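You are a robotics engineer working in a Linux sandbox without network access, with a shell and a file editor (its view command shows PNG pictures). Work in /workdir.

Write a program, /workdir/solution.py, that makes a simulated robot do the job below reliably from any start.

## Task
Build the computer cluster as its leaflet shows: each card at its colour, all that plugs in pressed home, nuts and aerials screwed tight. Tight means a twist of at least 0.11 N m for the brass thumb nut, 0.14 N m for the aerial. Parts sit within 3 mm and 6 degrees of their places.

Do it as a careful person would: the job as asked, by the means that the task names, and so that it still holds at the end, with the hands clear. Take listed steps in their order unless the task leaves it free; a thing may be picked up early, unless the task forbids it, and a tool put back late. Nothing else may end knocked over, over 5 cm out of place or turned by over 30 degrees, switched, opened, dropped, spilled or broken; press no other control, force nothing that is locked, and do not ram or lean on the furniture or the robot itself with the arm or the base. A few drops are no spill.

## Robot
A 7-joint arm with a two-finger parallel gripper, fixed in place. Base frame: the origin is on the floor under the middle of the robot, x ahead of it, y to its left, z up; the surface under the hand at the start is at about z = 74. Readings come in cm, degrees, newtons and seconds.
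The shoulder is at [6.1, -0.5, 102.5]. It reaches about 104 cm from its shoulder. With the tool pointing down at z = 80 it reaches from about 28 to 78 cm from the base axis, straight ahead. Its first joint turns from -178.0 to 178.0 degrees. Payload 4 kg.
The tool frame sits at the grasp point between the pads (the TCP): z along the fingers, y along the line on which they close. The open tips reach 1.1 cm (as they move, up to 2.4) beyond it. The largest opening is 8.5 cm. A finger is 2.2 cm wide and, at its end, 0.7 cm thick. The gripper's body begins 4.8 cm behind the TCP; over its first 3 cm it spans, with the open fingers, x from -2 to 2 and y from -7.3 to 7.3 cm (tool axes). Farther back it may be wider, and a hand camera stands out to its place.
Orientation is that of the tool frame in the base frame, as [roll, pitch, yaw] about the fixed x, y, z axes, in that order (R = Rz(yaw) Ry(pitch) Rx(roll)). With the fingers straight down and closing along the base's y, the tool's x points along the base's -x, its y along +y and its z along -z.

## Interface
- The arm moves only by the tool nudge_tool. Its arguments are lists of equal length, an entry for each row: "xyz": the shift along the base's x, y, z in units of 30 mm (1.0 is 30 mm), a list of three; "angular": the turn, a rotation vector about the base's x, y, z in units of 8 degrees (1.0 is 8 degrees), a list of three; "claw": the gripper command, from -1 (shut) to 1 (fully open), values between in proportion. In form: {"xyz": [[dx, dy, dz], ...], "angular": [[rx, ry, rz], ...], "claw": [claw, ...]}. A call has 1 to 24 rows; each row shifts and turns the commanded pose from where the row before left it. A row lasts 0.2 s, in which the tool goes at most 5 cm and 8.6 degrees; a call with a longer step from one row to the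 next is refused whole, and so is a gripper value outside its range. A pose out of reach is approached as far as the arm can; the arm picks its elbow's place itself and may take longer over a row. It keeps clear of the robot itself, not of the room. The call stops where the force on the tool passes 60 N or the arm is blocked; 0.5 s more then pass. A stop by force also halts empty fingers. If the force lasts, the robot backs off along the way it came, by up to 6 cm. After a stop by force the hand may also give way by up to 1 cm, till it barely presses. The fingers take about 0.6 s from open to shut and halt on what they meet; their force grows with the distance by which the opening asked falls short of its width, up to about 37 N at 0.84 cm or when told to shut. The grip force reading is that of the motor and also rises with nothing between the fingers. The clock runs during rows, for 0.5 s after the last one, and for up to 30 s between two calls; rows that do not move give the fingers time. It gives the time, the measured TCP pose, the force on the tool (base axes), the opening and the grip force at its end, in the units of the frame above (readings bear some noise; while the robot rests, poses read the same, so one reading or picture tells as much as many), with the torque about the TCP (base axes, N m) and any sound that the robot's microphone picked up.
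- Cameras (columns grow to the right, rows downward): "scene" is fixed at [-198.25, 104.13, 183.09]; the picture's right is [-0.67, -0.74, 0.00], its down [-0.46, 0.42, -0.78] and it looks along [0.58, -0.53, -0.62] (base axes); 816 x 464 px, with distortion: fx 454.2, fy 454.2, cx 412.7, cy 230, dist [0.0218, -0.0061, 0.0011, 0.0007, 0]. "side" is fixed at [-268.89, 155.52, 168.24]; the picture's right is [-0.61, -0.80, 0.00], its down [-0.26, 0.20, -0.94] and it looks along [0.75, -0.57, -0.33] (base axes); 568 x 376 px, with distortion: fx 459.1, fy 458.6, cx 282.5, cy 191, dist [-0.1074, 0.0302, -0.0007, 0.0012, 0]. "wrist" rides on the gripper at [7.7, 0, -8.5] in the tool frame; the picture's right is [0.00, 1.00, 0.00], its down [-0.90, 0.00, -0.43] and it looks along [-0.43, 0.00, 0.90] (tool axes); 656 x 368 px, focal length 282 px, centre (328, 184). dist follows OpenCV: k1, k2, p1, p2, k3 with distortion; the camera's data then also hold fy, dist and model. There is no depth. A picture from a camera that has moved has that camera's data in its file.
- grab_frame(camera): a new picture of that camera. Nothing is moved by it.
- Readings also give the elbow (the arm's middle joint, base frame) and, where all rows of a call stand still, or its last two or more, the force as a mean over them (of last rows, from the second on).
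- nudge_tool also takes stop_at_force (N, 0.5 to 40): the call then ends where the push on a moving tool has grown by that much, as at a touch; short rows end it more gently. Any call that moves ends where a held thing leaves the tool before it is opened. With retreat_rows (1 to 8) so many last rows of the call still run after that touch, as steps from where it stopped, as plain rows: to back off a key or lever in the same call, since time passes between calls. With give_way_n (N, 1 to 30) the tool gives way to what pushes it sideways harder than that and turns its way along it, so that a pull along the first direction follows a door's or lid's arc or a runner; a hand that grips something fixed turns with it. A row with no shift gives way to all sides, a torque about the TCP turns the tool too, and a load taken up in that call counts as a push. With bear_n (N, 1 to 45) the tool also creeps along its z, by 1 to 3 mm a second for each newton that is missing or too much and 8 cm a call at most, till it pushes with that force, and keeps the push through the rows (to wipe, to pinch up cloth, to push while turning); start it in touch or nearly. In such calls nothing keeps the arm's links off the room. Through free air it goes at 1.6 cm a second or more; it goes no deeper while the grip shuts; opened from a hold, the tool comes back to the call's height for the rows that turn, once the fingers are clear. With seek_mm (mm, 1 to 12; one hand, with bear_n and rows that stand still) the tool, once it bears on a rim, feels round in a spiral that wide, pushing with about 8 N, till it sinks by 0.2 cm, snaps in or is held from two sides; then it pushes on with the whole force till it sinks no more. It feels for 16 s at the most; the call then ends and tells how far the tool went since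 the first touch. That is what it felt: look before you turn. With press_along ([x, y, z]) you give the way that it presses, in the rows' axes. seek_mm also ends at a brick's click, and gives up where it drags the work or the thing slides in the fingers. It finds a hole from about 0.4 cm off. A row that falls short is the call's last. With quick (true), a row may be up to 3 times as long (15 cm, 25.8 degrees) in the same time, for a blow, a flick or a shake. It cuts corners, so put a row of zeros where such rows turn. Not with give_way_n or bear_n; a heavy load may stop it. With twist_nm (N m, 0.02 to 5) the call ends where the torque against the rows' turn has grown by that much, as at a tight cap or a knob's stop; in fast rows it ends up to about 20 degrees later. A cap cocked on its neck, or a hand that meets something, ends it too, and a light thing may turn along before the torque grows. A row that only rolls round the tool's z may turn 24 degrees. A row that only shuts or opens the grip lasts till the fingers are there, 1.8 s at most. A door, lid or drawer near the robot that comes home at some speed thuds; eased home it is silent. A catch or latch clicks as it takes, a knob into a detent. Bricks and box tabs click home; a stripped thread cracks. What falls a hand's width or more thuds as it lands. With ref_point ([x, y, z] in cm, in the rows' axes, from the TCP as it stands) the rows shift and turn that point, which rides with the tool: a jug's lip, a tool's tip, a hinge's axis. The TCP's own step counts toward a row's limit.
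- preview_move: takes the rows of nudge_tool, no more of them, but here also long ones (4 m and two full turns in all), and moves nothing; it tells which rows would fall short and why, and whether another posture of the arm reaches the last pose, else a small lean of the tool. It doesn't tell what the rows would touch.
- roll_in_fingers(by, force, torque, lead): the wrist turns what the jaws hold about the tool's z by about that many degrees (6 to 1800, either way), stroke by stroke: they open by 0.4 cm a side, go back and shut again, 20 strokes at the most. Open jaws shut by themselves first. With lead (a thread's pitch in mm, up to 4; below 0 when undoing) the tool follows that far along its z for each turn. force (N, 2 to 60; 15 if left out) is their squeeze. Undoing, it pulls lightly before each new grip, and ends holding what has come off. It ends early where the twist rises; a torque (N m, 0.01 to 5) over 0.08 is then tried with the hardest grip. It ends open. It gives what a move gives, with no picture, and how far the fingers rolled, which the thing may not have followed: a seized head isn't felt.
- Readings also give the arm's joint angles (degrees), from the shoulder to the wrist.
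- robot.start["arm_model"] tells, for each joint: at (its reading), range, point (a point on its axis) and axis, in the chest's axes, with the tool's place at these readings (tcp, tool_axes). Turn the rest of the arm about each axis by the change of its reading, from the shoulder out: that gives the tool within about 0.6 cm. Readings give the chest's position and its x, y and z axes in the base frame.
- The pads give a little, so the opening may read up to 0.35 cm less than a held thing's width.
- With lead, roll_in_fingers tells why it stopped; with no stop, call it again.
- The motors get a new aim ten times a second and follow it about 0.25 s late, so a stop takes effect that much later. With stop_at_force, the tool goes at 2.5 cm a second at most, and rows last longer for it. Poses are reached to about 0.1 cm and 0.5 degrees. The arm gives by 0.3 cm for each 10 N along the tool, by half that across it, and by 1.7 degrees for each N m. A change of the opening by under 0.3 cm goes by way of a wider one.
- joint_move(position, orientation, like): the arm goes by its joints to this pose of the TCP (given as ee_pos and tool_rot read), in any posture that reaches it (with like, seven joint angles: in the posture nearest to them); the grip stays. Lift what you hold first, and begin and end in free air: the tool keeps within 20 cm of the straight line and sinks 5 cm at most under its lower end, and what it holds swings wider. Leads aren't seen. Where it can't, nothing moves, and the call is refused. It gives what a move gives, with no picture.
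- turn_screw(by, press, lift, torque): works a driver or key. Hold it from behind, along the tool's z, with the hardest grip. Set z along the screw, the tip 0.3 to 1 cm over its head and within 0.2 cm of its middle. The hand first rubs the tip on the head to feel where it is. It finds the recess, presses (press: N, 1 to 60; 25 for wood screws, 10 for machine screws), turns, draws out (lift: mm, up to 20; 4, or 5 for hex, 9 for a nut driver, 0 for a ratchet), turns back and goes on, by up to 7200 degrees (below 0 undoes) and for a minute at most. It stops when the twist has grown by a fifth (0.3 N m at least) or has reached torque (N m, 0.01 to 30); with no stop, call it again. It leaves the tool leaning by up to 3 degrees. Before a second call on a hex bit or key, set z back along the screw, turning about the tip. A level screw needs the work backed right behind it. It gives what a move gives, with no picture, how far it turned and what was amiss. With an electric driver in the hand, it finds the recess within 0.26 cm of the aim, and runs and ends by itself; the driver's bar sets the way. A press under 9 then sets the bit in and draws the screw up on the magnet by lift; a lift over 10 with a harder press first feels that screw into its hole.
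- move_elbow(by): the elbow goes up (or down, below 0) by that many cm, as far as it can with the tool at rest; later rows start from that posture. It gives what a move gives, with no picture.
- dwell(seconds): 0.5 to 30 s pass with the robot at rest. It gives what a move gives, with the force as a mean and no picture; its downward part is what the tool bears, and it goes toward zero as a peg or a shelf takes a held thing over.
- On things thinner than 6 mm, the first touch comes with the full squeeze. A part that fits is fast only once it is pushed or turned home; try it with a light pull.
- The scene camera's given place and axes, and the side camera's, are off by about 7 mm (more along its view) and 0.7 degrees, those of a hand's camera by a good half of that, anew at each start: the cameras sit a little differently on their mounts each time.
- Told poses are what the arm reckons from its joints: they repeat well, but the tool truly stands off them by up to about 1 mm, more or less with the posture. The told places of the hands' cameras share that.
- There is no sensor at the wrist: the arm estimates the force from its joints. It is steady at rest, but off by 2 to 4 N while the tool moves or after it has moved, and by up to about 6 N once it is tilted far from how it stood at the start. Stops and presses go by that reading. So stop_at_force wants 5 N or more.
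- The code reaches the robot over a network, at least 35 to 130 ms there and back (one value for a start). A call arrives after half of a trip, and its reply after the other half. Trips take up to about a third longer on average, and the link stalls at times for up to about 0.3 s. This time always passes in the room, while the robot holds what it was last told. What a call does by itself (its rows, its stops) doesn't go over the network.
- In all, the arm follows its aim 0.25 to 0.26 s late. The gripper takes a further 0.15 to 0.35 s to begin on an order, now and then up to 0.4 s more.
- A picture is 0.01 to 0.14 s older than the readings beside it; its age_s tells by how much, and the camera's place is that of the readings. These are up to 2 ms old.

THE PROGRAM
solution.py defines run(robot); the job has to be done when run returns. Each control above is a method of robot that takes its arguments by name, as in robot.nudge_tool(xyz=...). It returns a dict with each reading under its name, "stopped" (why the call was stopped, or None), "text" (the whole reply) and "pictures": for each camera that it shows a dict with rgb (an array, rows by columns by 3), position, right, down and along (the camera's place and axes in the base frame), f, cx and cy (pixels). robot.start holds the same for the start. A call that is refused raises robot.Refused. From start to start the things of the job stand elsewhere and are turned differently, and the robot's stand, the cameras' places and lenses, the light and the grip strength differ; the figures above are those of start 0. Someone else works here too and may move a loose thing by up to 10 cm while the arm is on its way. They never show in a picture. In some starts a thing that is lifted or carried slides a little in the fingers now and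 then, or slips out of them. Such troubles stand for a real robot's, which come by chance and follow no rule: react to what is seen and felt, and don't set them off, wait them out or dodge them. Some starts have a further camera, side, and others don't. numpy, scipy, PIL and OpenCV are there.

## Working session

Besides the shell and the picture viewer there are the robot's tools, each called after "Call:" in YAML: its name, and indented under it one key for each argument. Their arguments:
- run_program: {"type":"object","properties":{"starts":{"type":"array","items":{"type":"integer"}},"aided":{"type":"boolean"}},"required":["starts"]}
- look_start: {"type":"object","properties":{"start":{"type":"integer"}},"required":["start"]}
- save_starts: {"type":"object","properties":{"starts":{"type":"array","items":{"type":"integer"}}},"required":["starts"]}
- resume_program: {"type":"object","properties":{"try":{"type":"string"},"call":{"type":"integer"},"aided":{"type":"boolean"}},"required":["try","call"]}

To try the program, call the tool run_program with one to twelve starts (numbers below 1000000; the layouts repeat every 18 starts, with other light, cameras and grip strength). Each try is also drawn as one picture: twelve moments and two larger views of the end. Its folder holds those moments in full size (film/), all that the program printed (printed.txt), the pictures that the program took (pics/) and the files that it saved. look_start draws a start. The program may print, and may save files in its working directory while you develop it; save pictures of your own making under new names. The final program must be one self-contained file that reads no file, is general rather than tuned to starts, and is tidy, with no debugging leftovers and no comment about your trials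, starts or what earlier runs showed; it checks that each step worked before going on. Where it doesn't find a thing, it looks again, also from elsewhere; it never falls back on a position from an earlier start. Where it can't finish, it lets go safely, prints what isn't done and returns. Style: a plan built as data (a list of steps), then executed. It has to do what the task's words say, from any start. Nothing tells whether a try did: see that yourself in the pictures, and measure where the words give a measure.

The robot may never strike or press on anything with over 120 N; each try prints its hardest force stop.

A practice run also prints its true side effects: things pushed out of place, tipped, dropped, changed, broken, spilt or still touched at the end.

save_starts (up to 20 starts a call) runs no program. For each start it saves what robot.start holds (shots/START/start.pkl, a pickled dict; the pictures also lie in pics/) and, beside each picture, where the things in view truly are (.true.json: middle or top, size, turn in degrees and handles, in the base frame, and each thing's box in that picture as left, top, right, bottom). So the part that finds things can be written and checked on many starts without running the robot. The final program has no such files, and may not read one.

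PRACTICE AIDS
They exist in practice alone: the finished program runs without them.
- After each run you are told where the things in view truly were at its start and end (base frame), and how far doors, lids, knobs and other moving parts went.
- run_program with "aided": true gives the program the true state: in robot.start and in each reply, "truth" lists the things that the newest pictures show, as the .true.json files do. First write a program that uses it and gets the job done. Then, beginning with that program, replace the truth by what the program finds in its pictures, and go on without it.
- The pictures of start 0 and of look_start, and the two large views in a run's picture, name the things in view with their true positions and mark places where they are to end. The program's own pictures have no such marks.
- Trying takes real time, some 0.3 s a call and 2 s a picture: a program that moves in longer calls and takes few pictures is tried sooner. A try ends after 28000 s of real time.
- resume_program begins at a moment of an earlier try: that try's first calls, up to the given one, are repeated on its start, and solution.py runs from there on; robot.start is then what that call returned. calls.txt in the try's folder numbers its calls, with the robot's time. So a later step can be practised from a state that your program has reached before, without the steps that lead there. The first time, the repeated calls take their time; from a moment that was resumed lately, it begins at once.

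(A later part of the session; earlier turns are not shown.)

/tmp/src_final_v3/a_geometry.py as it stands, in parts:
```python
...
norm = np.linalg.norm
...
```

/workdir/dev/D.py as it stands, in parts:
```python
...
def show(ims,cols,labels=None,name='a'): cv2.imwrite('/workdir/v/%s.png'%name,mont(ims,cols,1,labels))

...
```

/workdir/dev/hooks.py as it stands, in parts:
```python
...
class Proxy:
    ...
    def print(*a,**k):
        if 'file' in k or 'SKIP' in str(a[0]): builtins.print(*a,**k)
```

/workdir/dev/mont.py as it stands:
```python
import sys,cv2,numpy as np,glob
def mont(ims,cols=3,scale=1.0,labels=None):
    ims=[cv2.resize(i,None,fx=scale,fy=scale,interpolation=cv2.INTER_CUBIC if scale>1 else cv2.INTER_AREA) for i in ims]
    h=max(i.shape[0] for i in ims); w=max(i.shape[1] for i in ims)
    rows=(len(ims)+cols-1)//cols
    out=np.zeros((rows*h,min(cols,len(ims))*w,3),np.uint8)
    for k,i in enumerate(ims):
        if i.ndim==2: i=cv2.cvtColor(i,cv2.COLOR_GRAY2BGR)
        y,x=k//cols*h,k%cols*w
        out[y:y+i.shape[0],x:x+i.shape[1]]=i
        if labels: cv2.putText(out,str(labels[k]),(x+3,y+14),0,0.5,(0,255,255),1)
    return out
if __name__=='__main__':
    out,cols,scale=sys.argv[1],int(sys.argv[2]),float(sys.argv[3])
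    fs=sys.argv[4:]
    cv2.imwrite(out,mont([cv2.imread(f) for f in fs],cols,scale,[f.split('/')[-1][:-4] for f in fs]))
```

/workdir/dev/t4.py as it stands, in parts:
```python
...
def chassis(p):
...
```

View /workdir/v/a.png

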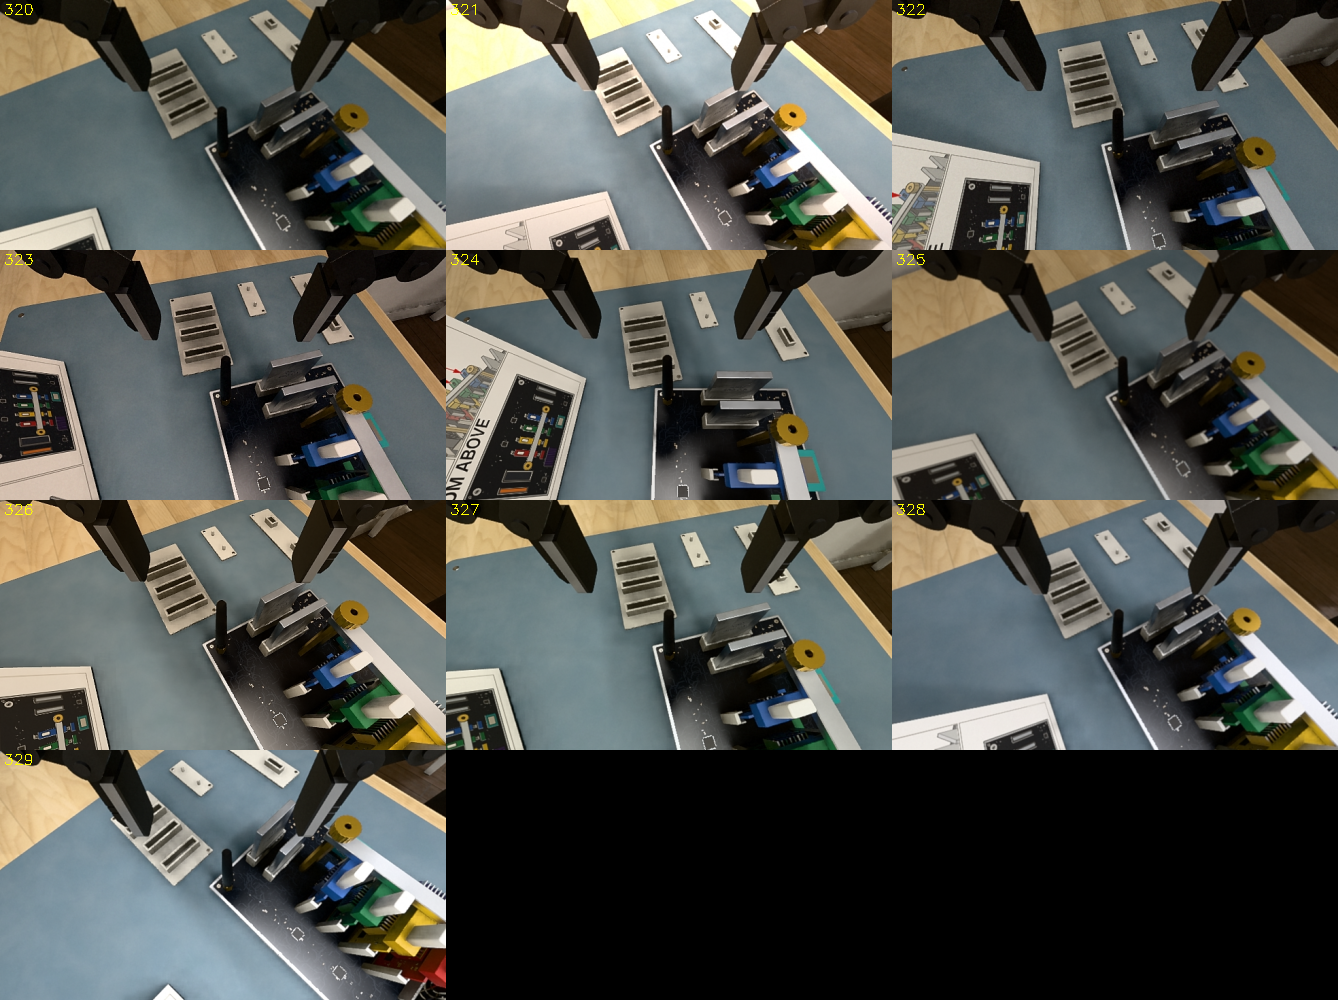

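```bash
cd /workdir && ls runs/030_start329 runs/030_start329/film; cat > dev/chk030.py <<'E'
import numpy as np
# chassis(x,y,yaw), filter, fan, bar, red, yellow, green, blue, drives x2, power, radio, sticks
R={
320:[(41.7,33.2,-45),(32.3,42.7),(34.5,40.5),(40.7,32.3),(38.4,36.6),(40.7,34.3),(43.0,32.1),(45.2,29.8),(51.2,23.7),(49.1,25.9),(33.2,32.0),(40.5,24.7),(39.4,37.6),(41.7,35.4),(46.2,30.8),(44.0,33.1)],
321:[(45.3,36.8,-45),(35.8,46.2),(38.1,44.0),(44.3,35.8),(42.0,40.1),(44.2,37.9),(46.5,35.6),(48.7,33.3),(52.6,29.4),(54.7,27.3),(36.7,35.6),(44.0,28.2),(49.7,34.4),(47.5,36.6),(42.9,41.1),(45.2,38.9)],
322:[(45.2,43.9,-45),(35.8,53.4),(38.0,51.1),(44.2,42.9),(41.9,47.2),(44.2,45.0),(46.4,42.7),(48.7,40.4),(52.5,36.5),(54.6,34.4),(36.6,42.7),(44.0,35.3),(42.9,48.3),(49.6,41.4),(45.2,46.0),(47.4,43.7)],
323:[(38.2,43.7,-45),(28.7,53.1),(30.9,50.8),(37.2,42.8),(34.8,47.1),(37.1,44.8),(39.4,42.6),(41.6,40.3),(47.7,34.3),(45.6,36.4),(29.6,42.4),(37.0,35.2),(35.8,48.1),(38.0,45.8),(40.4,43.6),(42.6,41.4)],
324:[(41.3,45.2,-57),(34.0,56.4),(35.7,53.8),(40.0,44.5),(38.7,49.2),(40.5,46.5),(42.2,43.8),(43.9,41.1),(48.5,33.9),(46.9,36.4),(32.6,45.8),(38.3,37.1),(39.9,50.0),(41.7,47.3),(43.4,44.6),(45.1,41.9)],
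325:[(52.4,36.8,-45),(42.9,46.2),(45.2,44.0),(51.4,35.8),(49.1,40.1),(51.3,37.9),(53.6,35.6),(55.8,33.3),(61.8,27.3),(59.7,29.4),(43.8,35.6),(51.2,28.2),(56.8,34.4),(54.6,36.6)],
326:[(48.8,40.3,-45),(39.3,49.7),(41.6,47.5),(47.8,39.3),(45.5,43.6),(47.7,41.4),(50.0,39.1),(52.3,36.8),(58.3,30.8),(56.2,32.9),(40.2,39.0),(47.6,31.7),(48.7,42.4),(53.3,37.9),(51.0,40.1),(46.5,44.7)],
327:[(41.7,47.4,-45),(32.3,56.9),(34.5,54.6),(40.7,46.4),(38.4,50.8),(40.7,48.5),(42.9,46.2),(45.2,43.9),(51.2,37.9),(49.1,40.0),(33.1,46.2),(40.5,38.8),(41.7,49.5),(39.4,51.8),(43.9,47.3),(46.2,44.9)],
328:[(48.7,33.1,-45),(39.2,42.5),(41.4,40.3),(47.8,32.1),(45.4,36.4),(47.6,34.1),(50.0,31.9),(52.2,29.7),(58.3,23.7),(56.1,25.8),(40.2,31.8),(47.6,24.5),(48.5,35.1),(46.4,37.5),(50.9,33.0),(53.2,30.7)],
329:[(55.7,33.1,-45),(46.2,42.6),(48.5,40.3),(54.7,32.1),(52.3,36.5),(54.6,34.2),(56.9,32.0),(59.1,29.7),(65.2,23.7),(63.0,25.8),(47.1,31.9),(54.5,24.5),(60.1,30.7),(57.9,33.0),(55.6,35.3),(53.3,37.5)]}
S=[-4.8,-1.6,1.6,4.8]
seats=[[(-13.4,0)],[(-10.2,0)],[(0,-1.4)]]+[[(s,0)] for s in S]+[[(13.4,0),(10.4,0)]]*2+[[(-5.2,-6.9)],[(5.2,-6.9)]]+[[(s,1.4) for s in S]]*4
for k,(c,*P) in R.items():
    a=np.radians(c[2]); M=np.array([[np.cos(a),np.sin(a)],[-np.sin(a),np.cos(a)]])
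    e=[min(np.linalg.norm(M@(np.array(p)-c[:2])-s) for s in ss) for p,ss in zip(P,seats)]
    print(k,'worst mm %.1f'%(10*max(e)),'index',int(np.argmax(e)))
E
python dev/chk030.py; cd dev; cat > ends2.py <<'E'
from D import *
ims=[];lab=[]
for d in sorted(glob.glob('/workdir/runs/%s_start*'%sys.argv[1])):
    calls=[l.split() for l in open(d+'/calls.txt')]
    rolls=[int(c[0]) for c in calls if c[-1]=='roll_in_fingers']
    groups=[r for i,r in enumerate(rolls) if i==0 or r-rolls[i-1]>10]
    F=sorted(glob.glob(d+'/pics/*wrist.png'))
    print(d[-3:],len(groups),len(rolls))
    ims.append(cv2.resize(np.ascontiguousarray(cv2.imread(F[-6])[::-1,::-1]),None,fx=.68,fy=.68,interpolation=cv2.INTER_AREA)); lab.append(d[-3:])
show(ims,3,lab)
E
python ends2.py 030
```

```text
runs/030_start329:
calls.txt
film
film.png
pics
printed.txt
solution.py

runs/030_start329/film:
00_0s.png
01_44s.png
02_94s.png
03_150s.png
04_216s.png
05_307s.png
06_383s.png
07_534s.png
08_770s.png
09_1076s.png
10_1226s.png
11_1424s.png
320 worst mm 1.8 index 14
321 worst mm 1.3 index 3
322 worst mm 1.5 index 6
323 worst mm 1.4 index 1
324 worst mm 1.4 index 2
325 worst mm 1.3 index 3
326 worst mm 1.5 index 6
327 worst mm 1.5 index 14
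328 worst mm 1.8 index 5
329 worst mm 0.9 index 13
320 4 16
321 4 16
322 4 16
323 4 16
324 4 16
325 4 16
326 4 16
327 4 16
328 4 16
329 4 16
```

View /workdir/v/a.png

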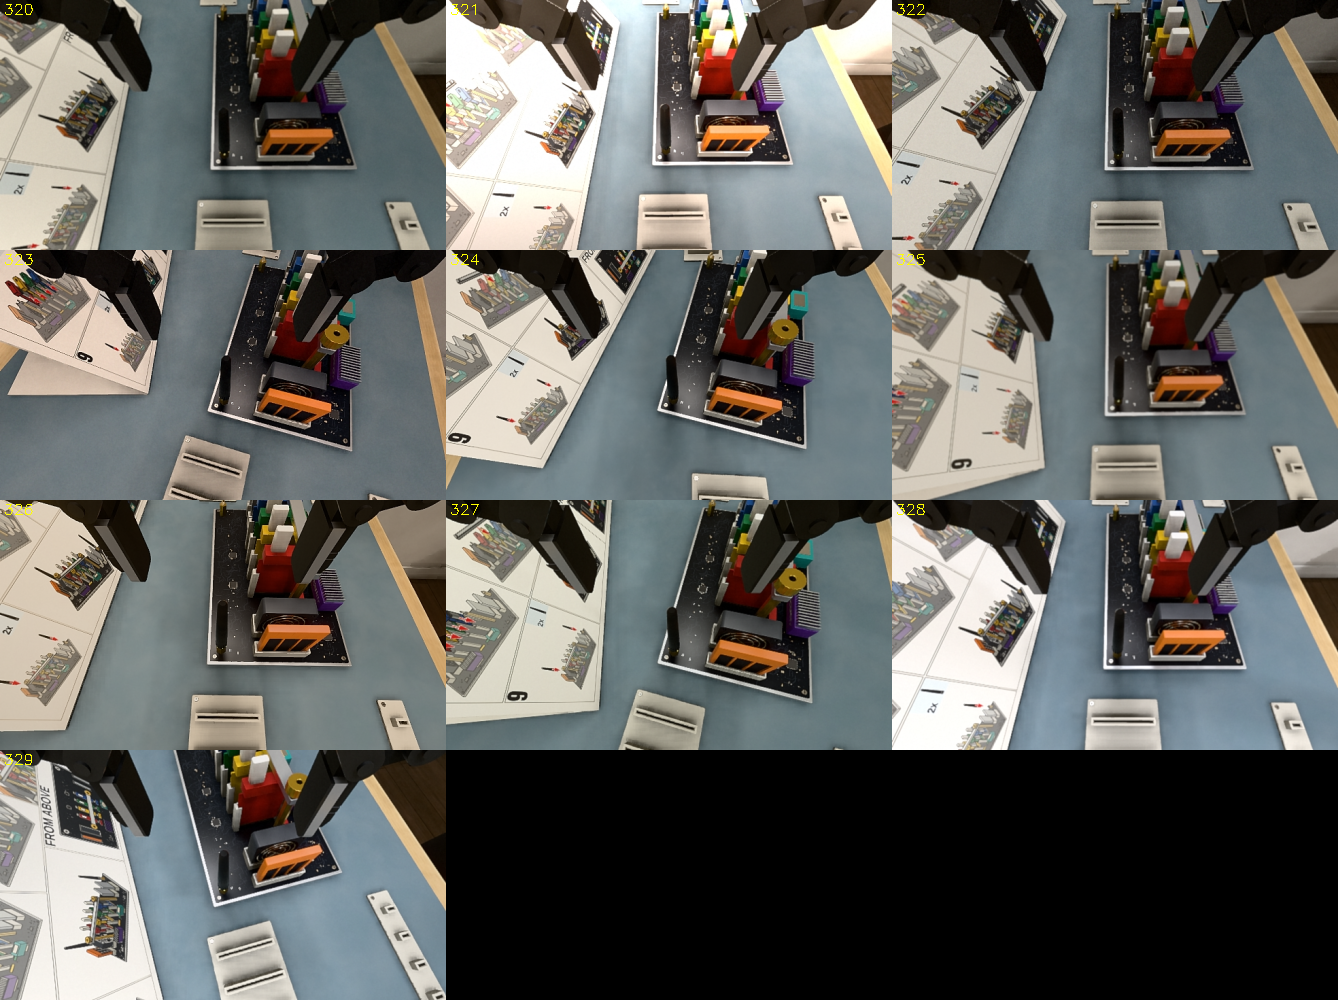

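View /workdir/runs/030_start329/film.png

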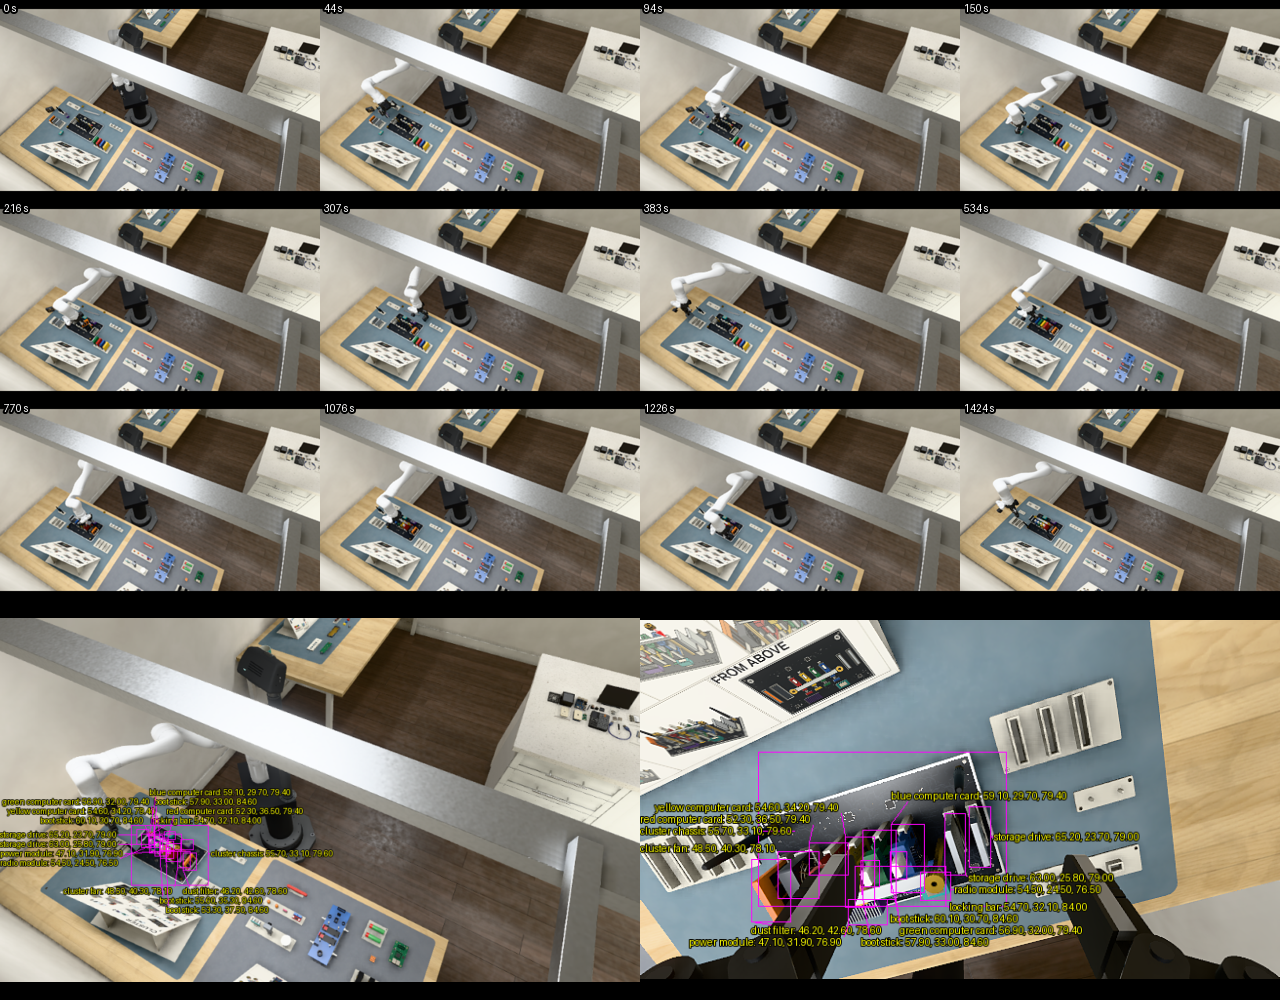

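```bash
cd /workdir && cmp solution.py runs/030_start329/solution.py && echo same; cd dev; cat > z.py <<'E'
from D import *
import json
d='/workdir/runs/030_start328'
calls=[l.split() for l in open(d+'/calls.txt')]
first=min(int(c[0]) for c in calls if c[-1]=='roll_in_fingers')
F=[f for f in sorted(glob.glob(d+'/pics/*wrist.png'))]
n=sum(1 for c in calls if c[-1]=='grab_frame' and int(c[0])<first)
print(len(F),sum(c[-1]=='grab_frame' for c in calls),n)
tail=sum(1 for c in calls if c[-1]=='grab_frame' and int(c[0])>first)
G=F[:len(F)-tail][-19:-7]
show([cv2.resize(np.ascontiguousarray(cv2.imread(f)[::-1,::-1]),None,fx=.68,fy=.68,interpolation=cv2.INTER_AREA) for f in G],3,[f.split('/')[-1] for f in G])
E
python z.py
```

```text
same
126 125 88
```

View /workdir/v/a.png

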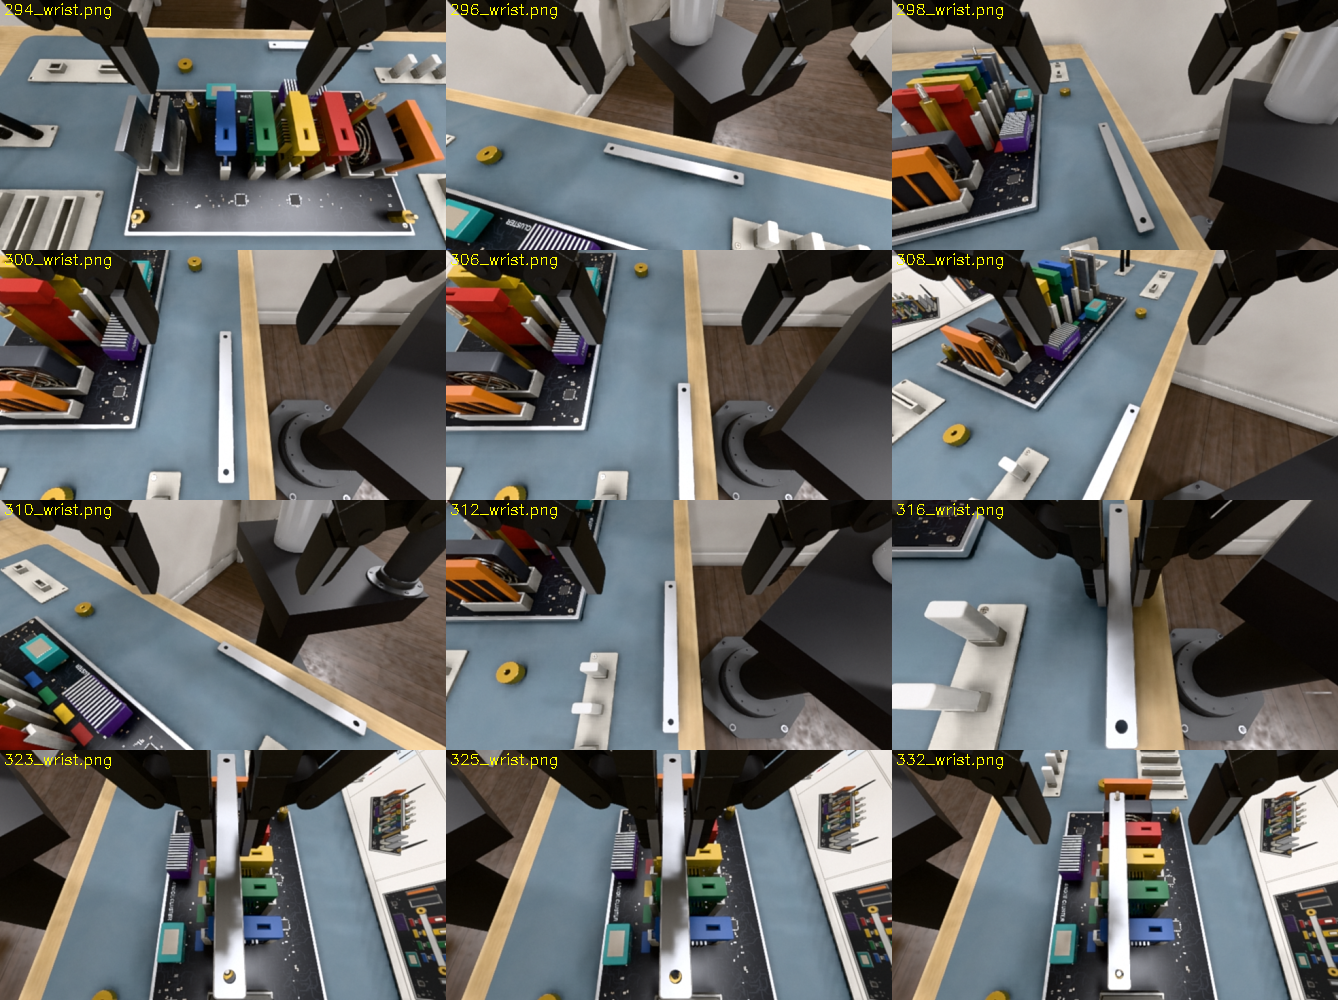

